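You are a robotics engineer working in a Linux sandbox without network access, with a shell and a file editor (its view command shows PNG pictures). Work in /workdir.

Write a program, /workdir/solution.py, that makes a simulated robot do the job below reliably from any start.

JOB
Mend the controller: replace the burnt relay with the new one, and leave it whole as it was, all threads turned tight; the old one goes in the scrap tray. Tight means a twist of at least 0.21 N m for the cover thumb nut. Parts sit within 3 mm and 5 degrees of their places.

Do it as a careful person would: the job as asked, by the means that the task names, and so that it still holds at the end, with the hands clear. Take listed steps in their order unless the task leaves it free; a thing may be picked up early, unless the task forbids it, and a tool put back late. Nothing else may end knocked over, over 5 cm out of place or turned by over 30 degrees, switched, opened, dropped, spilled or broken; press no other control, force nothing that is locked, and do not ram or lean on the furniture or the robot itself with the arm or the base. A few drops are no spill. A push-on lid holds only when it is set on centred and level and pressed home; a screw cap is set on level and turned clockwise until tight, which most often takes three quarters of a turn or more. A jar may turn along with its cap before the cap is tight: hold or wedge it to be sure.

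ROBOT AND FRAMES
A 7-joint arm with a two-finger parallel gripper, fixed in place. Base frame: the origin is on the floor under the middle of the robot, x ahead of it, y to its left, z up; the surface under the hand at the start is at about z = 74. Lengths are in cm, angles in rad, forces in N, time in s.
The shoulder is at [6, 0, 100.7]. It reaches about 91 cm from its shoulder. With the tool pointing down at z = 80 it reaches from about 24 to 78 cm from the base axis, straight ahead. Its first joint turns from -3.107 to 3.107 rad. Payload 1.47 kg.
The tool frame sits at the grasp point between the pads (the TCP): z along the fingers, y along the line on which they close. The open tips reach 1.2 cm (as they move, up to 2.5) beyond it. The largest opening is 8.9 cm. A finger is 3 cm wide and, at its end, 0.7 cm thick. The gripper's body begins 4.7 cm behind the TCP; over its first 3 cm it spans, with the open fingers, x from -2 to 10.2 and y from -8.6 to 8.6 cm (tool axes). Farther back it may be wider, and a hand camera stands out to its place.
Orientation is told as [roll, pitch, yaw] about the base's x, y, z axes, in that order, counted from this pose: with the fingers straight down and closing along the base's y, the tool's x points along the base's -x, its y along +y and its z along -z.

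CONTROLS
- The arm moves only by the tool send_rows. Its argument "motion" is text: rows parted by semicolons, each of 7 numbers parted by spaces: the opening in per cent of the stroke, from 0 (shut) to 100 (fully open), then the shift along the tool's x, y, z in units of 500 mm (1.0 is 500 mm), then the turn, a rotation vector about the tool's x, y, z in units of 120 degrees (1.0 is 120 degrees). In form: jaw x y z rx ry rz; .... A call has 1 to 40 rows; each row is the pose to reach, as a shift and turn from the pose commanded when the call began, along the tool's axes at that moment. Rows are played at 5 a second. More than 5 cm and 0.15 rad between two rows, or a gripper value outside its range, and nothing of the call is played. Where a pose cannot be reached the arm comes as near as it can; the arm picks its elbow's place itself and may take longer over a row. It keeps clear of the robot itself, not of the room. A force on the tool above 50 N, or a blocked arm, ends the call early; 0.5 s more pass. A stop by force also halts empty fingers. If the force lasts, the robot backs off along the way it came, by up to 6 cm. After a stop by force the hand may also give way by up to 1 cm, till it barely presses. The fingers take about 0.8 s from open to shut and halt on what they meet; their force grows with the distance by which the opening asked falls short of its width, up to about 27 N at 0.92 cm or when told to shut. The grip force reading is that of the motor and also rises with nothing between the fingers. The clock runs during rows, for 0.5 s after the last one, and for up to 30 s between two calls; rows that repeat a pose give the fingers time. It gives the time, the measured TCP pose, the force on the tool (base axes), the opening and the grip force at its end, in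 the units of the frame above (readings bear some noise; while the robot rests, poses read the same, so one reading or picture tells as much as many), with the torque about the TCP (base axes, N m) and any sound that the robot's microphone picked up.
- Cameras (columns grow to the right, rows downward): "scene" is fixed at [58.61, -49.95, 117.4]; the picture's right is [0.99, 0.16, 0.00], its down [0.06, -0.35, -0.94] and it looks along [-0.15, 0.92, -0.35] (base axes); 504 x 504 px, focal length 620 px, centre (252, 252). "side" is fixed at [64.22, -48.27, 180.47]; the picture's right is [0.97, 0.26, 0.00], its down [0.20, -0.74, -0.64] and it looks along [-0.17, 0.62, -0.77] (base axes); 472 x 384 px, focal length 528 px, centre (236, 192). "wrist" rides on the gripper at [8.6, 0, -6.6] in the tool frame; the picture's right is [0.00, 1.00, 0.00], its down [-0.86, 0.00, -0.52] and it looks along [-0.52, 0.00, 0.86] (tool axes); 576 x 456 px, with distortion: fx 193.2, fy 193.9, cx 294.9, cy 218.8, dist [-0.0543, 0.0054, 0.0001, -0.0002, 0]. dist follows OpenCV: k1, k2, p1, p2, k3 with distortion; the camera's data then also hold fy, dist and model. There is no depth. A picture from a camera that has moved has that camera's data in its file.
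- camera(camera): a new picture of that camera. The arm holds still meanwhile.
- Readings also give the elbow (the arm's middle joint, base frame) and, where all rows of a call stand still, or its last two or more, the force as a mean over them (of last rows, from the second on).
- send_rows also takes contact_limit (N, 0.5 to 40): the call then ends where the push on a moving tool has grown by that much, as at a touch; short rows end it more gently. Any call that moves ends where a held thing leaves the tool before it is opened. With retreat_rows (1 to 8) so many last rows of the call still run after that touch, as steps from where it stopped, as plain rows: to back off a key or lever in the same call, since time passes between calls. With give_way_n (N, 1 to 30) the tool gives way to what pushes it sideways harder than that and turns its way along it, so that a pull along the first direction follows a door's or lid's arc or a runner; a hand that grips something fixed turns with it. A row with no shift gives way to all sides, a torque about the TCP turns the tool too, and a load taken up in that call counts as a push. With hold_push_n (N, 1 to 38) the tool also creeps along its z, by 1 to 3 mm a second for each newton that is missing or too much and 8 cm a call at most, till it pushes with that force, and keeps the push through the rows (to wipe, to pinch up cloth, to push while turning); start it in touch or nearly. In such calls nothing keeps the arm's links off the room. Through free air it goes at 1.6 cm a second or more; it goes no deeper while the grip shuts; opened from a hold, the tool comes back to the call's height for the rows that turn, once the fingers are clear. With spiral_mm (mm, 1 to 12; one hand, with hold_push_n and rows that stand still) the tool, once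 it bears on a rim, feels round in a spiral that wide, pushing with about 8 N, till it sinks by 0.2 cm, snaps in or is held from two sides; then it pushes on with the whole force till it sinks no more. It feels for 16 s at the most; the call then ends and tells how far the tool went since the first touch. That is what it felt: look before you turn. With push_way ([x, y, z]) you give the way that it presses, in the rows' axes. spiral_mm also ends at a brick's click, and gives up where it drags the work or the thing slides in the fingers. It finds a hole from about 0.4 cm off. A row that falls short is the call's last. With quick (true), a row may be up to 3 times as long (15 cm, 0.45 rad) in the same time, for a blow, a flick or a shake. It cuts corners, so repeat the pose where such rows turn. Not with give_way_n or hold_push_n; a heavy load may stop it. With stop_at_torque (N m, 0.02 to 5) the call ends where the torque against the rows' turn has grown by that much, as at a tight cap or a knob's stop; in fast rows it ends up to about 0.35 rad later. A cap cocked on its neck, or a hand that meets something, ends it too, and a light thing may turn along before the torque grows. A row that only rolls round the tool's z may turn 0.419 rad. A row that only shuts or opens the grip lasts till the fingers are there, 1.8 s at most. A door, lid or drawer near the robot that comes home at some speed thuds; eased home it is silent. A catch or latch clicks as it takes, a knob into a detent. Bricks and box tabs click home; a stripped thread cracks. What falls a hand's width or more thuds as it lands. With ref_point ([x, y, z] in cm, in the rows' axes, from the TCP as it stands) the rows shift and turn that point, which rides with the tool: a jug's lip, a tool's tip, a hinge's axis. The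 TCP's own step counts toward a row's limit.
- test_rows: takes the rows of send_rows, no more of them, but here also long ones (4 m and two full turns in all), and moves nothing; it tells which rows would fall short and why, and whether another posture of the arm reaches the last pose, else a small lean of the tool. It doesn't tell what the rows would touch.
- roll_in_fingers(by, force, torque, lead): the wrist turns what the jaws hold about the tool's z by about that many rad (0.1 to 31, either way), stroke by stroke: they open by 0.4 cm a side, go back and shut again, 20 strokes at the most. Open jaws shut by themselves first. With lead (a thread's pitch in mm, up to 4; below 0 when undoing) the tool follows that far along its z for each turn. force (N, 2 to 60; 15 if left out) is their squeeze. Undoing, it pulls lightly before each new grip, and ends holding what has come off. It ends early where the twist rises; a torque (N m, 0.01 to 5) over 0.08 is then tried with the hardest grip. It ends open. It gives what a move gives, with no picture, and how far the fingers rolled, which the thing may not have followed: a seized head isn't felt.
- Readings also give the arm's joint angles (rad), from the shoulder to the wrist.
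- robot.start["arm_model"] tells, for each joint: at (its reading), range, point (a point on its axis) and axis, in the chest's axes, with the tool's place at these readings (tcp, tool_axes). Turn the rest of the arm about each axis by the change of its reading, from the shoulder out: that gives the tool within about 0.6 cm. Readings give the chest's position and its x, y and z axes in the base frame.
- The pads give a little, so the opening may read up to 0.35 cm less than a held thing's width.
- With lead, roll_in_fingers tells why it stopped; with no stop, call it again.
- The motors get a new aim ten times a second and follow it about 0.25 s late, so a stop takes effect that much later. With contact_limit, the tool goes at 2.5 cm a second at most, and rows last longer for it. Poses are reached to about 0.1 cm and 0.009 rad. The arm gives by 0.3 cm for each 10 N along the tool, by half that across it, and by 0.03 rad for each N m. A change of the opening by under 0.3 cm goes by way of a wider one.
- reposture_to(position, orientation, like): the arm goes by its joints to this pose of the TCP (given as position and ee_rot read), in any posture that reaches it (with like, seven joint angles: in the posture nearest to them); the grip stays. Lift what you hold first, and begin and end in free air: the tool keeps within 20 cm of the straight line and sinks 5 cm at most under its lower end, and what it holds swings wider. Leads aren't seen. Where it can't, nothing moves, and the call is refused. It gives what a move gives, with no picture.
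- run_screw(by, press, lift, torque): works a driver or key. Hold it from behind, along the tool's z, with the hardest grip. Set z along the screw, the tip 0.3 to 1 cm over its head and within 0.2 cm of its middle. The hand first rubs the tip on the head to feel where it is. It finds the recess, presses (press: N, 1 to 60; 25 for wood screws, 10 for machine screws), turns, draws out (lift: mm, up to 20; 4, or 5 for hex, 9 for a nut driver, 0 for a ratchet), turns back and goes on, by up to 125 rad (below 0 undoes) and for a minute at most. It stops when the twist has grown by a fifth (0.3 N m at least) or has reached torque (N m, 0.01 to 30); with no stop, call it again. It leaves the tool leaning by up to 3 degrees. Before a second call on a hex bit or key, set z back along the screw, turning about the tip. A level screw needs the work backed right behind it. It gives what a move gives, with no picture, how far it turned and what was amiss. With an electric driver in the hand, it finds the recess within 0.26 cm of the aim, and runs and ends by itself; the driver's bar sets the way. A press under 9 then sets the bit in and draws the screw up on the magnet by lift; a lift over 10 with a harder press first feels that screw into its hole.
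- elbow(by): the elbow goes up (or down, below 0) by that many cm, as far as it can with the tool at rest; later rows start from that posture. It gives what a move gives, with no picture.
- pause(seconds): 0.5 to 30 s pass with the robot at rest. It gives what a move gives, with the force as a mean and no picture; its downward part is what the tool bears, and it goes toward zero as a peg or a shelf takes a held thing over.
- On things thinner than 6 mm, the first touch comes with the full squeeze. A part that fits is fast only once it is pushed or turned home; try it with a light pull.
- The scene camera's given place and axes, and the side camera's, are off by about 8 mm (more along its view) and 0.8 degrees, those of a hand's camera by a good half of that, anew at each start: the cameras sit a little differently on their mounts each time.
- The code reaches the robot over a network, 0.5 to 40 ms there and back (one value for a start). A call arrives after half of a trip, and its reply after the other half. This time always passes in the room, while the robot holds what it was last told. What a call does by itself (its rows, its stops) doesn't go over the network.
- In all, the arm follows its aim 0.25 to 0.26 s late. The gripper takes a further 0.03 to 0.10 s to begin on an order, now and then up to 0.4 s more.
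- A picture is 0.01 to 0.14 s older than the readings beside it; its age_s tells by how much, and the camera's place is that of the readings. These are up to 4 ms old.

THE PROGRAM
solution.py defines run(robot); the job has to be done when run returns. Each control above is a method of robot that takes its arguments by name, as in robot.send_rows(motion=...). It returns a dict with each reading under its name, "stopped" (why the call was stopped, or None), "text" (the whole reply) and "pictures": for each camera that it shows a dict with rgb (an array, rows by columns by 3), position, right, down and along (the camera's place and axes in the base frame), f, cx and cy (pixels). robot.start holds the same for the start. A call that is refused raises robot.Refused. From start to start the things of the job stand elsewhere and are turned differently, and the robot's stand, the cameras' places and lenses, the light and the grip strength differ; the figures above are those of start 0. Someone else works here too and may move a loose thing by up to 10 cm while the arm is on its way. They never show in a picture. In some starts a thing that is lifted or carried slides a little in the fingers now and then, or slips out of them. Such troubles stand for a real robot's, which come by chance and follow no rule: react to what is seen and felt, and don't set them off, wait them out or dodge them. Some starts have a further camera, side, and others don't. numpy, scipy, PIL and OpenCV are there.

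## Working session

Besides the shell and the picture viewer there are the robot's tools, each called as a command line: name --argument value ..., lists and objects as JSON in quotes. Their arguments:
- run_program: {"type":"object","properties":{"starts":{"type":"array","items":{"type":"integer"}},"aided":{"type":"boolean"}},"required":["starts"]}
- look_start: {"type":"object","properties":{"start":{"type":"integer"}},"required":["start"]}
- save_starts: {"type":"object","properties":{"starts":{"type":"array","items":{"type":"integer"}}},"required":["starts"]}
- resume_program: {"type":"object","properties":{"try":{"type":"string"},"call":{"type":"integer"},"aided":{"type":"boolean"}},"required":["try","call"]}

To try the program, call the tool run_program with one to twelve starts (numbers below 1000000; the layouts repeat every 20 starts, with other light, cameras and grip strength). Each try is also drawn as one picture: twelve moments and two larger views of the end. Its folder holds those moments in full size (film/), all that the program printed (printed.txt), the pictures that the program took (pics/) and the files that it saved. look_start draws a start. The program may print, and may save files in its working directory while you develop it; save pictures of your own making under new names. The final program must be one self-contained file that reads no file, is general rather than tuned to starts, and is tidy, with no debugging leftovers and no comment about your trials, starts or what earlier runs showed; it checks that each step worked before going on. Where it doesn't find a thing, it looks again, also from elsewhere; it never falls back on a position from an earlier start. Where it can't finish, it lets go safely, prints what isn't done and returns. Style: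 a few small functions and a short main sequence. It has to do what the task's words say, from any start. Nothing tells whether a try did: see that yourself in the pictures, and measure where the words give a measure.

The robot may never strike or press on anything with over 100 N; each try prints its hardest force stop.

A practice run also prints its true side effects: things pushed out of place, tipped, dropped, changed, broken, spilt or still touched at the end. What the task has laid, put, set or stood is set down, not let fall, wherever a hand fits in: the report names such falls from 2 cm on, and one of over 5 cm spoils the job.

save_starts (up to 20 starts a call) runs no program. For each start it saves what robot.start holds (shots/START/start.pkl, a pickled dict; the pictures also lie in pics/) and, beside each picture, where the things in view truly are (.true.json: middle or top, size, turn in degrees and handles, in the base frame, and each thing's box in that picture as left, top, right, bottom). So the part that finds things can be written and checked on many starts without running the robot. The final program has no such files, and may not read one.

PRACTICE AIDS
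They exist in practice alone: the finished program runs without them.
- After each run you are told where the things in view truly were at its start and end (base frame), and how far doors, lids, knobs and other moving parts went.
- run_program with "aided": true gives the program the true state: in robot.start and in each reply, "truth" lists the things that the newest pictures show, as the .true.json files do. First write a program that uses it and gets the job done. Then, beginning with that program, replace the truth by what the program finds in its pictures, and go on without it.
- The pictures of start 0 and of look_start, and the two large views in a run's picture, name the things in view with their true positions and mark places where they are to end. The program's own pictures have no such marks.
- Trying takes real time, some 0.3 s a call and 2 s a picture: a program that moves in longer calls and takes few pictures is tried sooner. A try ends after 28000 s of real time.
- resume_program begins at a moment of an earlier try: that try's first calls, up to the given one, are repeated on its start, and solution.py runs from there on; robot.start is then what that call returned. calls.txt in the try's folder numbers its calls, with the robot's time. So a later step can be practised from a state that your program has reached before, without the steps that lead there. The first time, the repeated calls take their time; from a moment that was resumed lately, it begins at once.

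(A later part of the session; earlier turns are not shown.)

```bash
        if not (abs(x) < 55 and -23 < y < (20 if part is TRAY or abs(x) > 32 else 11.5) and -1 < z < (12 if over_case else 4.5)):
            return False
        if not part.turns:
            twins = [self.where[nut] for nut in NUTS.values() if nut is not part]
            return (z > RIM or not over_case) and all(NUT.apart(T, twin) > 2 for twin in twins)
        if over_case and part in (RELAY, BURNT):
            return all(norm([x - slot, y]) > 2.5 for slot in SLOT_XS if slot != self.slot)
        return over_case or not behind(SHELL, moved(inv(self.case), view.pose[:3, 3]), middle[None])[0]

    def spot(self, part, views, known=()):
        """The part's pose in these views: on the table for choice, else in or on the case."""
        for heights in ([0], [LID] if not part.turns else [1, 4, 7]):
            T = detect(part, views, self.case[2, 3] + np.array(heights), lambda T: self.plausible(part, T, views[-1]), known)
            if T is not None:
                return T

    def inspect(self, part, T):
        """Two pictures of the part from close by: one from its side, then one from over its grip."""
        grip, width = self.grip_for(part, T)
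        hover = pose(*grip[:2, 3], max(grip[2, 3] + 6, self.case[2, 3] + CARRY + 2.6), rz=heading(grip)) @ DOWN
        aside = max((hover @ pose(-5, y) for y in (7, -7)), key=lambda S: norm((S - self.at(y=20))[:2, 3]))
        self.arm.opening, views = max(width + 1.6, 5), []
        for place in (aside if self.arm.reaches(aside) else hover @ pose(z=-6), hover):
            self.travel(place)
            views.append(self.look())
        return views

    def find(self, part):
        """Looks for the part where it was last, then from all over the bench, and measures it from close by."""
        before = self.where.get(part)
        sightings = (self.spot(part, [self.look_from(x, y, 21, facing)]) for facing in (-QUARTER, 0) for x, y in LOOKOUTS)
        for T in itertools.chain([before], sightings):
            for _ in range(3):
                if T is None:
                    break
                views = self.inspect(part, T)
                seen = self.spot(part, views, [T])
                if seen is not None and norm((seen - T)[:2, 3]) < 3:
                    if part is BAR and np.cos(heading(seen) - heading(before)) < 0:
                        seen = seen @ pose(rz=np.pi)
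                    self.where[part] = seen
                    return seen
                T = self.spot(part, [self.look()]) if seen is None else seen
        raise Retry(f'the {part.name} is not to be seen')

    def reach_for(self, part, lean=0.):
        """Puts the open fingers round the part; gives its width."""
        arm, T = self.arm, self.find(part)
        grip, width = self.grip_for(part, T, lean)
        arm.opening = width + 1.6
        self.travel(grip)
        arm.settle(pose(z=arm.tool[2, 3] - grip[2, 3]) @ grip)
        if arm.move(grip, .6, contact_limit=4):
            if arm.tool[2, 3] > grip[2, 3] + .5:
                self.blocked += 1
                raise Retry(f'something is in the way of the {part.name}')
            grip = pose(z=arm.tool[2, 3] + .15 - grip[2, 3]) @ grip
            arm.rise(.15)
        seen, score = refine(part, T, [self.look()], FLAT * [1, 1, 0, 0, 0, .02], .4)
        if score < .6 * part.good or part.apart(seen, T) > .5:
            raise Retry(f'the {part.name} has moved')
        arm.settle(grip, 10 * (part in (COVER, BAR)))
        return width

    def close_on(self, part, width):
        self.arm.fingers(0)
        if abs(self.arm.width - width) > .35:
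            raise Retry(f'the fingers missed the {part.name}')
        self.arm.holding, self.part = width, part
        self.held = inv(self.arm.tool) @ self.where[part]
        self.held[1, 3] -= moved(self.held, part.solid.mean(0))[1]

    def take(self, part, lean=0.):
        self.close_on(part, self.reach_for(part, lean))
        if self.arm.rise(2.5, .5, contact_limit=30):
            self.arm.fingers(self.arm.width + 1.6)
            raise Retry(f'the {part.name} is caught')

    def check_hold(self):
        """Looks how the part sits in the fingers, and tells by how much it has slid."""
        part, tool, view = self.part, self.arm.tool, self.look()
        long = part in (COVER, BAR)
        slack = np.array([1, .1, 1, .005, .2, .02])
        slides = [pose(x, 0, z, ry=tilt) for x in (0, -2.5, 2.5)[:1 + 2 * long] for z in (0, .7, 1.4) for tilt in (0, -.25, .25)]
        kept, score = refine(part, tool @ self.held, [view], slack * [.1, 1, .1, 1, .03, 1], .2, tool)
        if score < .8 or part.apart(kept, tool @ self.held) > .2:
            slid, better = max((refine(part, tool @ slide @ self.held, [view], slack, 1.5 if long else .6, tool) for slide in slides), key=lambda f: f[1])
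            kept = slid if better > max(score + .1, part.good) else kept
        slide = part.apart(kept, tool @ self.held)
        if long or slide > .2:
            self.held = inv(tool) @ kept
        return slide

    def carry(self, targets):
        """Brings the held part over the handiest of these poses, and gives that pose."""
        options = [(T @ inv(self.held), self.arm.width + 1.6, 0) for T in targets]
        target = self.choose(options, self.part)[0] @ self.held
        for _ in range(3):
            self.travel(target @ inv(self.held))
            self.where[self.part] = target
            if self.check_hold() < .2:
                break
        return target

    def lower(self, target, lever=0., limit=3):
        """Lowers the held part till it touches; tells how far above the target that is."""
        arm, goal = self.arm, target @ inv(self.held)
        if not arm.move(pose(z=2.8) @ goal, .6, contact_limit=limit):
            arm.settle(pose(z=2.8) @ goal, lever)
            arm.rise(goal[2, 3] - .6 - arm.tool[2, 3], .3, contact_limit=limit)
        return arm.tool[2, 3] - goal[2, 3]

    def let_go(self):
        """Opens the fingers and lifts them clear."""
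        self.arm.fingers(max(self.arm.opening, self.arm.width + 1.4))
        self.arm.rise(3, .6)
        self.travel(self.arm.tool)

    def set_down(self, targets):
        """Sets the held part down by touch, and gives the pose in which it is seen afterwards."""
        part, target = self.part, self.carry(targets)
        self.lower(target)
        self.let_go()
        return self.confirm(part, target)

    def confirm(self, part, target):
        """The pose of a part that should be at the target."""
        seen, score = refine(part, target, [self.look()], LOOSE * [1, 1, .1, .1, .1, 1])
        if score > part.good and part.apart(seen, target) < .4:
            self.where[part] = levelled(part, seen)
            return self.where[part]
        return self.find(part)

    def free_place(self, part):
        """A bare piece of table for the part, as near to its parking place as there is one."""
        x, y = PARKING[part]
        view = self.look_from(x, min(y + 9, 5), 24)
        size = np.ptp(part.corners, axis=0) / 2 + (1 if part in (COVER, BAR) else 3)
        patch = box(*(np.linspace(-s, s, int(3 * s) + 1) for s in size[:2]), [0])
        taken = [(self.case, SHELL)] + [(T, other.corners) for other, T in self.where.items() if other is not part]
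        for shift in sorted(box(range(-16, 17, 2), range(-8, 9, 2), [0]), key=norm):
            place = self.at(*shift + [x, y, 0])
            colours, seen = view.colours(patch, place)
            odd = (np.ptp(colours, axis=1) > .3 * colours.max(1) + 8) | (colours.max(1) > 1.8 * np.median(colours))
            room = min(gaps(block, moved(inv(T) @ place, patch)).min() for T, block in taken)
            if seen.mean() > .8 and odd[seen].mean() < .01 and room > 1:
                return place
        raise Retry(f'there is no room for the {part.name}')

    def measure_case(self):
        """Measures the open case's pose anew."""
        views = [self.look_from(-6, 0, 17, 0), self.look_from(0, 3, 17)]
        self.case, score = refine(CASE, self.case, views, FLAT, 2)
        if score < CASE.good:
            raise Retry('the open case is not to be seen')
        return views


# ---------------------------------------------------------------- the steps of the job

def survey(bench):
    """Finds the controller, and calibrates the hand's camera on its cover."""
    arm, cameras = bench.arm, bench.robot.start['pictures']
    arm.rise(max(0, TABLE + 31 - arm.tool[2, 3]))
    arm.raise_elbow()

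    def pictures():
        yield from (View(bench.robot.camera(camera=name)['pictures'][name]) for name in cameras if name != 'wrist')
        for azimuth in (.8, .2, -.4, 1.4, -1):
            arm.move(pose(rz=azimuth) @ pose(48, 0, TABLE + 33, rz=np.pi) @ DOWN)
            yield bench.look()

    for view in pictures():
        rough = detect(CONTROLLER, [view], [TABLE], lambda T: 25 < norm(T[:2, 3]) < 85 and abs(T[2, 3] - TABLE) < 4)
        if rough is not None:
            bench.case = pose(*rough[:2, 3], TABLE, rz=heading(rough))
            arm.move(bench.at(0, -8, 31, rz=-QUARTER) @ DOWN)
            near = detect(CONTROLLER, [bench.look()], [TABLE], lambda T: abs(T[2, 3] - TABLE) < 4)
            if near is not None:
                return calibrate(bench, pose(*near[:2, 3], TABLE, rz=heading(near)))
    raise Retry('the controller is not to be seen')


def calibrate(bench, case):
    bench.case, pictures = case, []
    for x, y, z, facing, lean in ((-8, -7, 20, -1, 0), (8, -7, 20, -1, 0), (5, 0, 17, 0, -.25), (4, -4, 24, 0, .2), (2, 0, 16, -2, .45)):
        bench.travel(bench.at(x, y, z, rz=facing * QUARTER) @ DOWN @ pose(ry=lean))
        pictures.append(bench.picture())
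    mount = np.eye(4)
    for part, reach in ((replace(CONTROLLER, patches=CONTROLLER.patches[:2]), 2), (CONTROLLER, .2)):
        views = [View(picture, bench.arm.width, mount) for picture in pictures]
        case, score, correction = fit(part, case, views, np.array([1, 1, 1, 0, 0, .05]), reach, lens_slack=np.repeat([.5, .01], 3))
        mount = mount @ correction
    if score < CONTROLLER.good:
        raise Retry('the pictures of the controller disagree')
    colours, seen = views[3].colours(box(np.arange(-22, 22, .5), np.arange(-16, -11, .5), [0]), case)
    grey = np.median(colours[seen], 0)
    bench.case, bench.mount, bench.balance = case, mount, grey.mean() / grey
    bench.where = {nut: bench.at(side * STUD_X, 0, LID) for side, nut in NUTS.items()}
    bench.where.update({COVER: bench.at(z=RIM), BAR: bench.at(z=BAR_Z)})


def on_stud(bench, nut):
    return any(NUT.apart(bench.where[nut], bench.at(x, 0, LID)) < 1.3 for x in (STUD_X, -STUD_X))


def regrip(bench, by):
    """Lets go of a nut on its thread, turns the hand back and grips again."""
    bench.arm.fingers(3.7)
    bench.arm.roll(by)
    bench.arm.fingers(0)


def comes_off(arm):
    """Pulls lightly at the nut in the fingers; if its thread holds, the hand goes back."""
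    height = arm.tool[2, 3]
    if arm.rise(.8, .2, contact_limit=4):
        arm.rise(height - arm.tool[2, 3])
        return False
    return True


def take_nut(bench, nut):
    """Takes a nut, and unscrews it if it is on a stud."""
    arm, width = bench.arm, bench.reach_for(nut)
    if not on_stud(bench, nut):
        return bench.close_on(nut, width)
    axis = bench.where[nut][:3, 3]
    arm.roll(2.5 - arm.wrist)
    arm.settle(pose(*(axis - arm.tool[:3, 3])[:2]) @ arm.tool)
    bench.close_on(nut, width)
    arm.roll(-.2, .1, rate=.1)
    for stroke in range(16):
        arm.roll(-2.5 - arm.wrist, .1)
        if stroke >= 4 and comes_off(arm):
            arm.holding = width
            return
        regrip(bench, 2.5 - arm.wrist)
    raise Retry(f'the {nut.name} does not come off')


def park(bench, part):
    """Takes a part off the controller and lays it on the table."""
    place = bench.free_place(part)
    if part.turns:
        bench.take(part)
        seen = bench.set_down([place])
    else:
        take_nut(bench, part)
        seen = bench.set_down([place @ pose(rz=k * np.pi / 4) for k in range(8)])
    if moved(inv(bench.case) @ seen, part.corners)[:, 2].max() > 4:
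        raise Retry(f'the {part.name} does not lie on the table')


def scrap(bench):
    """Pulls the relay that is not blue, and sets it down in the scrap tray."""
    if bench.slot is None:
        view = bench.measure_case()[0]
        tops = [view.colours(box([x - .8, x, x + .8], [-1, 0, 1], [RELAY_Z + 5]), bench.case)[0].mean(0) for x in SLOT_XS]
        bench.slot = SLOT_XS[np.argmin([(top[2] - top[0]) / top.sum() for top in tops])]
        bench.where[BURNT] = bench.at(bench.slot, 0, RELAY_Z)
    tray = bench.find(TRAY)
    bench.take(BURNT)
    rest = pose(*-bench.where[BURNT][:3, 3]) @ levelled(BURNT, bench.where[BURNT])
    rest = pose(*-moved(rest, BODY.mean(0))[:2], .4 - moved(rest, RELAY.corners)[:, 2].min()) @ rest
    for _ in range(4):
        target = bench.carry([pose(*tray[:3, 3], rz=k * np.pi / 4) @ rest for k in range(8)])
        seen, score = refine(TRAY, tray, [bench.look()], FLAT, 1.5)
        if score > .7 * TRAY.good and norm((seen - tray)[:2, 3]) < 1:
            break
        tray = bench.find(TRAY)
    bench.lower(target)
    bench.let_go()
    middle = moved(inv(bench.find(TRAY)) @ bench.confirm(BURNT, target), BODY.mean(0))
    if gaps(TUB * [.8, .8, 1.3], middle[None])[0] > 0:
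        raise Retry('the burnt relay is not in the tray')


def stand_up(bench):
    """Gives a relay that does not stand on its pins a quarter turn towards that."""
    lying, place = bench.where[RELAY], bench.free_place(RELAY)

    def placings(rest):
        rest = pose(*-moved(rest, BODY.mean(0))[:2], -moved(rest, RELAY.corners)[:, 2].min()) @ rest
        return [place @ pose(rz=k * np.pi / 4) @ rest for k in range(8)]

    raise Retry('not yet')


def seat(bench, targets, push):
    """Lowers the held part into its place, feeling for the way in if it lands too high."""
    arm = bench.arm
    for _ in range(3):
        target = bench.carry(targets)
        goal = target @ inv(bench.held)
        if bench.lower(target, 10 * (bench.part is not RELAY), 4) > .3:
            arm.play(np.zeros((3, 6)), hold_push_n=push, spiral_mm=4)
        if arm.tool[2, 3] < goal[2, 3] + .45 or 'snap' in arm.text:
            bench.let_go()
            return target
        arm.rise(3, .5)
    raise Retry(f'the {bench.part.name} does not go in')


def plug_in(bench):
    """Plugs the new relay into the empty socket and presses it home with the fingertips."""
    arm = bench.arm
    bench.measure_case()
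    if bench.find(RELAY)[2, 2] < .8:
        stand_up(bench)
    bench.take(RELAY)
    seat(bench, [bench.at(bench.slot, 0, RELAY_Z, rz=turn) for turn in (0, np.pi)], 20)
    arm.fingers(0)
    home = pose(*bench.at(bench.slot, 0, RELAY_Z + 5 + TIP)[:3, 3], rz=heading(arm.tool)) @ DOWN
    arm.move(pose(z=2) @ home)
    arm.rise(-3, .2, contact_limit=16)
    height = arm.tool[2, 3] - home[2, 3]
    arm.rise(5)
    if abs(height) > .4:
        raise Retry('the new relay is not home')


def put_back(bench, part, height):
    """Puts the bar or the cover back over the studs."""
    if bench.where[part][2, 3] < bench.case[2, 3] + 2:
        bench.measure_case()
    bench.take(part)
    target = seat(bench, [bench.at(z=height)], 8)
    if part.apart(bench.confirm(part, target), target) > .45:
        raise Retry(f'the {part.name} does not sit in its place')


def screw_on(bench, side):
    """Screws a nut onto its stud and turns it tight."""
    arm, nut = bench.arm, NUTS[side]
    arm.raise_elbow()
    stud, score = refine(STUD, bench.at(side * STUD_X, 0, STUD_TOP), [bench.look_from(side * STUD_X, 0, 14)], FLAT, .3)
    if score < STUD.good:
        stud = bench.where[COVER] @ pose(side * STUD_X, 0, STUD_TOP - RIM)
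    take_nut(bench, nut)
    width, seated = arm.holding, stud[2, 3] - STUD_TOP + LID
    for attempt in range(4):
        bench.carry([stud @ pose(rz=k * np.pi / 4) for k in range(8)])
        if NUT.apart(bench.held, pose(z=TIP + .17) @ DOWN) > .4:
            bench.set_down([bench.at(side * 6.5, 0, LID, rz=k * np.pi / 4) for k in range(8)])
            raise Retry(f'the {nut.name} has slid in the fingers')
        arm.roll(-2.5 - arm.wrist)
        bench.lower(pose(*(stud - arm.tool @ bench.held)[:3, 3]) @ arm.tool @ bench.held)
        if attempt:
            arm.play(np.zeros((3, 6)), hold_push_n=4, spiral_mm=3)
        arm.rise(-.1)
        arm.roll(2.5 - arm.wrist, .1, stop_at_torque=.12)
        if not comes_off(arm):
            break
    else:
        raise Retry(f'the {nut.name} does not take the thread')
    for _ in range(14):
        regrip(bench, -2.5 - arm.wrist)
        if arm.roll(2.5 - arm.wrist, .1, stop_at_torque=.12):
            break
    arm.note(bench.robot.roll_in_fingers(by=6, lead=1, torque=.3))
    tight, height = 'twist' in arm.stopped + arm.text, (arm.tool @ bench.held)[2, 3] - seated
    bench.let_go()
    if not tight or height > .45 or bench.confirm(nut, pose(*stud[:2, 3], seated))[2, 3] > seated + .35:
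        raise Retry(f'the {nut.name} is not tight on the cover')


def recover(bench):
    """Sets down whatever is still held, and brings the empty hand up."""
    arm = bench.arm
    if arm.holding and bench.part in PARKING:
        rest = levelled(bench.part, arm.tool @ bench.held)
        bench.set_down([pose(*(bench.at(*PARKING[bench.part]) - rest)[:3, 3]) @ rest])
    elif bench.case is not None:
        if arm.holding:
            arm.rise(-14, .5, contact_limit=3)
        if bench.part is not None:
            bench.where[bench.part] = bench.where[bench.part]
        bench.let_go()


def attempt(bench, step, *args):
    """Runs a step till it works, six times at the most."""
    bench.blocked = 0
    for _ in range(6):
        try:
            step(bench, *args)
            return True
        except (Retry, bench.robot.Refused) as trouble:
            print(f'{step.__name__}: {trouble}')
        for _ in range(2):
            try:
                recover(bench)
                break
            except (Retry, bench.robot.Refused) as trouble:
                print(f'{step.__name__}: {trouble}')
    return False


STEPS = [('find the controller', survey),
         ('take off the right nut', park, NUTS[1]),
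         ('take off the left nut', park, NUTS[-1]),
         ('take off the cover', park, COVER),
         ('take out the keeper bar', park, BAR),
         ('put the burnt relay in the scrap tray', scrap),
         ('plug in the new relay', plug_in),
         ('put the keeper bar back', put_back, BAR, BAR_Z),
         ('put the cover back', put_back, COVER, RIM),
         ('screw on the right nut', screw_on, 1),
         ('screw on the left nut', screw_on, -1)]


def run(robot):
    bench = Bench(robot)
    for k, (_, *step) in enumerate(STEPS):
        if not attempt(bench, *step):
            print('Not done:', '; '.join(name for name, *_ in STEPS[k:]))
            return
    bench.arm.rise(10)
    print('The controller is mended.')
E
wc -l main.py; python3 -c "import main"
```

```text
880 main.py
```

```bash
cd /workdir; ls; ls dev runs | head -80; sed -n 1,330p dev/main.py
```

```text
dev
pics
runs
shots
solution.py
start0
sum.py
dev:
e1.py
e2.py
e3.py
e4.py
e5.py
e6.py
e7.py
inhand.py
lg.py
lib0.py
lib1.py
lib2.py
main.py
mont.py
mounts.pkl
t1.py
t2.py
t3.py
t4.py
t5.py
v1.py
vis.py

runs:
002_start0
003_start0
004_start0
005_start0
006_start0
007_start1
007_start11
007_start18
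007_start6
008_start1
008_start11
008_start18
008_start6
009_start0
009_start11
009_start13
009_start16
009_start18
009_start2
009_start3
009_start4
009_start5
009_start7
009_start8
009_start9
010_start16
010_start9
011_start16
011_start9
"""Mends the kiln controller: opens it, swaps the burnt relay for the new one and closes it again.

Lengths are in cm and angles in rad; poses are 4 x 4 matrices. A part's own frame has its origin under
its middle, x along its long side and z up. Parts are found by fitting their outlines to pictures.
"""
import itertools
from dataclasses import dataclass, replace

import cv2
import numpy as np
from numpy.linalg import inv, norm
from scipy.spatial.transform import Rotation


class Retry(Exception):
    """A step went wrong in a way that another attempt may put right."""


# ---------------------------------------------------------------- geometry

def pose(x=0., y=0., z=0., rx=0., ry=0., rz=0.):
    T = np.eye(4)
    T[:3, :3], T[:3, 3] = Rotation.from_rotvec([rx, ry, rz]).as_matrix(), [x, y, z]
    return T


def numbers(T):
    """The shift and the rotation vector of a pose."""
    return np.r_[T[:3, 3], Rotation.from_matrix(T[:3, :3]).as_rotvec()]


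def moved(T, points):
    return np.asarray(points, float) @ T[:3, :3].T + T[:3, 3]


def turned(T, by):
    """The pose turned on the spot; the turn is told in the base's axes."""
    return pose(*T[:3, 3]) @ by @ pose(*-T[:3, 3]) @ T


def heading(T):
    return np.arctan2(-T[0, 1], T[1, 1])


def wrap(angle):
    return (angle + np.pi) % (2 * np.pi) - np.pi


def box(xs, ys, zs):
    return np.array(list(itertools.product(xs, ys, zs)), float)


def disc(radius, z):
    return np.array([[radius * np.cos(a), radius * np.sin(a), z] for a in np.arange(16) * np.pi / 8])


def behind(block, eye, points):
    """Which points a block, given by its corners, hides from the eye."""
    t = (np.array([block.min(0) + .02, block.max(0) - .02])[:, None] - eye) / (points - eye + 1e-9)
    enter, leave = t.min(0).max(1), t.max(0).min(1)
    return (enter < leave) & (enter < 1) & (leave > 0)


def gaps(block, points):
    """How far points are from a block."""
    return norm(np.maximum(block.min(0) - points, points - block.max(0)).clip(0), axis=1)


# ---------------------------------------------------------------- the parts and the hand

@dataclass(eq=False)
class Part:
    name: str
    patches: list               # (corners, colour) of convex patches; the search starts from the first
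    solid: np.ndarray           # the block that is gripped, and that hides what is behind it
    hues: tuple = None          # of the first patch; none for a dark hole
    rests: tuple = (np.eye(4),)  # the ways in which it can lie
    turns: int = 1              # how many headings to try; 0 for a round part
    lit: bool = False           # its upper face stands out as pale
    good: float = .6            # the score from which a fit is believed

    @property
    def corners(self):
        return np.concatenate([self.solid] + [corners for corners, _ in self.patches])

    def apart(self, A, B):
        """The farthest that a point of the part is from itself in the two poses."""
        points = self.corners if self.turns else self.solid * [0, 0, 1]
        return norm(moved(A, points) - moved(B, points), axis=1).max()


QUARTER = np.pi / 2
RED, UNRED, YELLOW, BLUE, BROWN = (1, -1, 0), (-1, 1, 0), (0, 1, -1), (-1, 0, 1), (.7, -1.4, 0)
PALE, DARK = (0, 1, 0), (0, -1, 0)
TABLE = 74.                                     # roughly; the survey measures it
RIM, LID, STUD_TOP, CARRY = 7.4, 7.7, 8.4, 11.  # heights over the table
STUD_X, SLOT_XS, RELAY_Z, BAR_Z = 10.8, (-6.2, 0, 6.2), 1.3, 6.3


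def cover_patches(bottom, top):
    slots = [(box([x - .2, x + .2], [3, 6.6], [top]), UNRED) for x in np.arange(-5, 6) * 1.2]
    return [(box([-6, 6], [-6.5, -3.1], [top]), YELLOW), (box([-13, 13], [-8, 8], [bottom, top]), RED)] + slots


HANDLE, SHELL = box([-3.5, 3.5], [-.8, .8], [.3, 2.7]), box([-13, 13], [-8, 8], [0, RIM])
BODY, STRIP = box([-1.4, 1.4], [-1.7, 1.7], [.8, 5]), box([-11.9, 11.9], [-1.1, 1.1], [0, .8])
LABELS = [(box([-1.3, 1.3], [y], [2.7, 4.6]), PALE) for y in (-1.7, 1.7)]
PINS = [(box([x - .28, x + .28], [y], [0, .8]), YELLOW) for x in (-.7, .7) for y in (-.85, .85)]
LIES = (pose(), pose(rx=QUARTER), pose(ry=QUARTER), pose(rx=np.pi))
TUB = np.r_[box([-5.6, 5.6], [-4.6, 4.6], [0]), box([-5.9, 5.9], [-4.9, 4.9], [3])]

CONTROLLER = Part('controller', cover_patches(0, LID), HANDLE + [0, 0, RIM], (45, 70), turns=2)
CASE = Part('case', [(SHELL, RED)], SHELL * .01)
COVER = Part('cover', cover_patches(0, .3), HANDLE, (45, 70), turns=2)
BAR = Part('keeper bar', [(STRIP, YELLOW)], STRIP, (12, 38))
RELAY = Part('new relay', [(BODY, BLUE)] + LABELS + PINS, BODY, (200, 245), LIES, 8, lit=True, good=.55)
BURNT = Part('burnt relay', [(BODY, BROWN)], BODY, (3, 36), LIES[:3], 8, good=.55)
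TRAY = Part('scrap tray', [(TUB, YELLOW)], TUB * .01, (45, 70), turns=8)
STUD = Part('stud', [(disc(.21, 0), (0, 0, 1))], disc(.1, -1), turns=0)
NUT = Part('nut', [(disc(.34, 1.4), DARK), (disc(1.38, 1.4), PALE)], box([-1.4, 1.4], [-1.4, 1.4], [0, 1.4]), turns=0, good=.5)
NUTS = {side: replace(NUT, name=f'{word} thumb nut') for side, word in ((1, 'right'), (-1, 'left'))}

WALLS = [box([-13, 13], [y], [0, RIM]) for y in (-8, 8)] + [box([x], [-8, 8], [0, RIM]) for x in (-13, 13)]
BACKDROP = [box([-32, 32], [11.5 + .4 * z, 40], [0, z + 5]) for z in range(0, 25, 5)]  # kept free for the leaflet
PARKING = {NUTS[1]: (-4, -15), NUTS[-1]: (-12, -15), COVER: (-30, 0), BAR: (-32, -13.5), RELAY: (5, -15.5)}
LOOKOUTS = [(26, 3), (0, -9), (-26, 3), (0, 3), (36, -6), (-36, -6), (16, -9), (-16, -9)]

DOWN = pose(ry=np.pi)           # the tool pointing down
TIP = 2.47                      # from the tool's origin to the fingertips
LENS = pose(8.6, 0, -6.6, ry=-.543) @ pose(rz=QUARTER)
FLAT, LOOSE = np.array([2, 2, 0, 0, 0, .5]), np.array([2, 2, 1, .1, .1, .5])


def hand_points(opening):
    """Points all over the hand, in the tool's frame."""
    half = opening / 2
    fingers = [box([-1.5, 0, 1.5], [-y, y], [z]) for y, z in ((half + .7, TIP), (half + 1.1, .5), (half + 2.5, -1.5), (half + 4, -4))]
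    return np.concatenate(fingers + [box(np.linspace(-2, 10, 9), np.linspace(-4.5, 4.5, 7), [-4.7, -8]),
                                     box([-4.5, 0, 4.5], [-4.5, 0, 4.5], [-10, -14, -18, -22])])


# ---------------------------------------------------------------- seeing

class View:
    """A picture with its camera. With an opening it is the hand's camera, and the hand is masked."""

    def __init__(self, picture, opening=None, mount=np.eye(4), balance=1.):
        self.given = np.eye(4)
        self.given[:3] = np.transpose([picture[key] for key in ('right', 'down', 'along', 'position')])
        self.pose = self.given @ mount
        self.focal, self.centre = np.array([picture['f'], picture.get('fy', picture['f'])]), np.array([picture['cx'], picture['cy']])
        self.dist = np.array(picture.get('dist', np.zeros(5)), float)
        self.rgb = cv2.GaussianBlur(np.float32(picture['rgb'] * balance), (0, 0), .6)
        self.clear = np.pad(np.ones(np.subtract(self.rgb.shape[:2], 6), np.uint8), 3)
        if opening is not None:
            self.mask_hand(opening / 2)

    def mask_hand(self, half):
        self.clear[int(self.centre[1] + .62 * self.focal[1]):] = 0
        tip = TIP + .15 - .06 * half ** 2
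        finger = np.r_[box([-1.6, 1.6], [half + .25, half + 1], [tip]), box([-1.6, 1.6], [half + .25, half + 1.6], [tip - 4])]
        link = np.r_[box([-2, 2], [half + .6, half + 2.8], [tip - 4]), box([-2, 2], [2, half + 4.5], [-5])]
        for corners, side in itertools.product((finger, link), (1, -1)):
            uv = self.pixels(corners * [1, side, 1], self.given @ inv(LENS))
            cv2.fillConvexPoly(self.clear, cv2.convexHull(np.int32(uv.round())), 0)

    def rays(self, points, T):
        q = moved(inv(self.pose) @ T, points)
        return q[:, :2] / np.maximum(q[:, 2:], .05)

    def pixels(self, points, T):
        xy = self.rays(points, T)
        r = np.minimum((xy ** 2).sum(1, keepdims=True), 5)
        k1, k2, p1, p2, k3 = self.dist
        bent = xy * (1 + k1 * r + k2 * r ** 2 + k3 * r ** 3 + 2 * xy @ [[p2], [p1]]) + r * [p2, p1]
        return bent * self.focal + self.centre

    def on_level(self, uv, z):
        """Where the rays through these pixels meet the height z."""
        xy = cv2.undistortPoints(((uv - self.centre) / self.focal)[:, None], np.eye(3), self.dist)[:, 0]
        rays = np.c_[xy, np.ones(len(xy))] @ self.pose[:3, :3].T
        return self.pose[:3, 3] + rays * (z - self.pose[2, 3]) / np.minimum(rays[:, 2:], -1e-3)

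    def colours(self, points, T):
        """The colours at these points of the frame T, and which of the points are in sight."""
        uv = self.pixels(points, T)[None]
        return sample(self.rgb, uv)[0], sample(self.clear, uv)[0] > 0

    def blobs(self, hues):
        """The borders of the patches of these hues, or of the small dark spots."""
        if hues:
            hue, saturation, value = cv2.split(cv2.cvtColor(self.rgb, cv2.COLOR_RGB2HSV))
            mask = (hue > hues[0]) & (hue < hues[1]) & (saturation > .3) & (saturation * value > 12)
            mask = cv2.morphologyEx(np.uint8(mask), cv2.MORPH_OPEN, np.ones((2, 2)))
        else:
            mask = self.rgb.max(2) < .6 * cv2.morphologyEx(self.rgb.min(2), cv2.MORPH_CLOSE, np.ones((17, 17)))
        borders, _ = cv2.findContours(np.uint8(mask) & self.clear, cv2.RETR_LIST, cv2.CHAIN_APPROX_NONE)
        return [border[:, 0] for border in borders if len(border) > (24 if hues else 3)]

    def outline(self, part, T):
        """The points of the patches' outlines that are in sight, their pixels, inward normals and colours."""
        top = part.solid[np.argsort(moved(T, part.solid)[:, 2])[4:]]
        points, sides, inks = [], [], []
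        for corners, ink in part.patches + [(top, PALE)] * part.lit:
            flat = np.float32(self.rays(corners, T) * self.focal)
            ring = cv2.convexHull(flat, returnPoints=False)[:, 0]
            if points and cv2.contourArea(flat[ring]) < .7 * cv2.arcLength(flat[ring], True):
                continue
            side = corners[np.roll(ring, -1)] - corners[ring]
            count = np.ceil(12 * norm(side, axis=1) / (norm(side, axis=1).sum() + .01) ** .5 + 1e-6).astype(int)
            which = np.repeat(np.arange(len(ring)), count)
            share = (np.arange(len(which)) - (count.cumsum() - count)[which] + .5) / count[which]
            points.append(corners[ring][which] + share[:, None] * side[which])
            sides.append(side[which])
            inks += [ink] * len(which)
        points = np.concatenate(points)
        uv = self.pixels(points, T)
        along = self.pixels(points + 1e-3 * np.concatenate(sides), T) - uv
        normals = along[:, ::-1] * [-1, 1] / (norm(along, axis=1, keepdims=True) + 1e-12)
        seen = (sample(self.clear, uv[None])[0] > 0) & ~behind(part.solid, moved(inv(T), self.pose[:3, 3]), points)
        return points[seen], uv[seen], normals[seen], np.float32(inks)[seen]

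    def edges(self, uv, normals, inks, reach):
        """How many pixels along each normal the colour sets in, and how clearly, from 0 to 1."""
        steps = np.arange(-reach - 2, reach + 2.1, .5)
        line = sample(self.rgb, uv[:, None] + steps[:, None] * normals[:, None])
        rise, toned = (((v[:, 4:] - v[:, :-4]) * inks[:, None]).sum(2).clip(0) for v in (line, 16 * np.sqrt(line + 4)))
        steps, inner = steps[2:-2], toned[:, 1:-1]
        peaks = inner * (inner >= toned[:, :-2]) * (inner > toned[:, 2:])
        best = (np.sqrt(peaks) * np.exp(-(steps[1:-1] / reach) ** 2)).argmax(1)
        near = rise ** 3 * (abs(steps - steps[best + 1, None]) < 1.6) + 1e-9
        return near @ steps / near.sum(1), (peaks[np.arange(len(uv)), best] / 15).clip(0, 1)


def sample(image, uv):
    return cv2.remap(image, np.float32(uv.clip(-9, 9999)), None, cv2.INTER_LINEAR)


def fit(part, guess, views, slack, reach, rounds=6, axes=np.eye(4), lens_slack=np.zeros(6)):
    """Draws the part's outline onto the edges in the views; gives its pose, a score and a correction of the lens.

    The slack tells how far the pose may be off along and about the axes; the reach, how far off edges are sought.
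    """
    frame = pose(*guess[:3, 3] - axes[:3, 3]) @ axes
    sigma, p = np.r_[slack * np.r_[1, 1, 1, [part.turns > 0] * 3], lens_slack], np.zeros(12)
    free = np.flatnonzero(sigma)
    nudges, prior = 1e-4 * np.eye(12)[free], sigma[free] ** -2.

    def placed(p, view=None):
        T = frame @ pose(*p[:6]) @ inv(frame) @ guess
        return view.pose @ inv(view.pose @ pose(*p[6:])) @ T if view and lens_slack.any() else T

    for k in range(rounds):
        rows = []
        for view in views:
            points, uv, normals, inks = view.outline(part, placed(p, view))
            if len(points) < 8:
                return guess, 0., np.eye(4)
            pixels = max(2, round(reach * .6 ** k * view.focal[0] / norm(guess[:3, 3] - view.pose[:3, 3])))
            slopes = [((view.pixels(points, placed(p + nudge, view)) - uv) * normals).sum(1) / 1e-4 for nudge in nudges]
            rows.append([*view.edges(uv, normals, inks, pixels), *slopes])
        gap, weight, *slopes = np.hstack(rows)
        J, step = np.transpose(slopes), np.zeros(len(free))
        for width in (pixels, pixels / 2, pixels / 4):
            w = weight / (1 + ((gap - J @ step) / width) ** 2) ** 2
            step = np.linalg.solve(J.T * w @ J + np.diag(prior), J.T * w @ gap - prior * p[free])
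        p[free] += step
    return placed(p), np.mean(weight * np.exp(-(gap - J @ step) ** 2 / 2)), pose(*p[6:])


def refine(part, guess, views, slack=LOOSE, reach=.8, axes=np.eye(4)):
    """Fits the large patches first and then all; gives the pose and its score."""
    large = replace(part, patches=part.patches[:2]) if len(part.patches) > 9 else part
    T = fit(large, guess, views, slack, reach, axes=axes)[0]
    return fit(part, T, views, slack, .2, 2, axes)[:2]


def guesses(part, view, level):
    """Poses in which the part, resting at this height, would account for a blob of its colour."""
    mark = part.patches[0][0]
    for blob, rest in itertools.product(view.blobs(part.hues), part.rests):
        rest = pose(z=level - moved(rest, part.corners)[:, 2].min()) @ rest
        middle = moved(rest, mark.mean(0))
        (x, y), sides, angle = cv2.minAreaRect(np.float32(view.on_level(blob, middle[2])[:, :2]))
        if .4 < max(sides) / np.ptp(mark, axis=0).max() < 1.9:
            for turn in np.linspace(0, 360, max(1, part.turns), endpoint=False):
                yield pose(x, y, rz=np.radians(angle + 90 * (sides[1] > sides[0]) + turn)) @ pose(*-middle[:2]) @ rest


def detect(part, views, levels, allowed=lambda T: True, known=()):
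    """The best pose of the part in these views, or None."""
    reach = min(2, .3 * np.ptp(part.corners, axis=0).max())
    starts = filter(allowed, (T for level in levels for T in guesses(part, views[-1], level)))
    rough = sorted((fit(part, T, views, FLAT, reach, 5)[:2] for T in starts), key=lambda found: -found[1])
    fine = [refine(part, T, views, reach=reach) for T in [T for T, _ in rough[:6]] + list(known)]
    T, score = max((found for found in fine if allowed(found[0])), key=lambda found: found[1], default=(None, 0))
    return levelled(part, T) if score > part.good else None


def levelled(part, T):
    """The pose laid flat, if it is that but for the noise of the pictures."""
    axis = T[:3, abs(T[2, :3]).argmax()]
    flat = turned(T, pose(0, 0, 0, *np.cross(axis * np.sign(axis[2]), [0, 0, 1])))
    return flat if part.apart(T, flat) < .35 else T


# ---------------------------------------------------------------- moving

class Arm:
    def __init__(self, robot):
        self.robot, self.holding = robot, 0     # the width of what is held
        self.note(robot.start)
        self.opening = self.width

    def note(self, reply):
        self.tool = pose(*reply['position'], *Rotation.from_euler('xyz', reply['ee_rot']).as_rotvec()) @ DOWN
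        self.width, self.wrist = reply['gripper_width'], reply['joint angles'][6]
        self.stopped, self.text = reply['stopped'] or '', reply['text']
        if self.holding and (self.width < self.holding - .45 or 'left the tool' in self.stopped):
            self.holding = 0
            raise Retry('it slipped out of the fingers')

    def motion(self, rows):
        """The text for rows of six numbers, each relative to the pose at which they begin."""
        scale = np.repeat([50, np.radians(120)], 3)
        return '; '.join(' '.join(f'{x:.6f}' for x in [min(100, self.opening / .089), *row / scale]) for row in np.array(rows))

    def play(self, rows, **guard):
        """Plays rows; tells whether the guard ended them."""
        self.note(self.robot.send_rows(motion=self.motion(rows), **guard))
```

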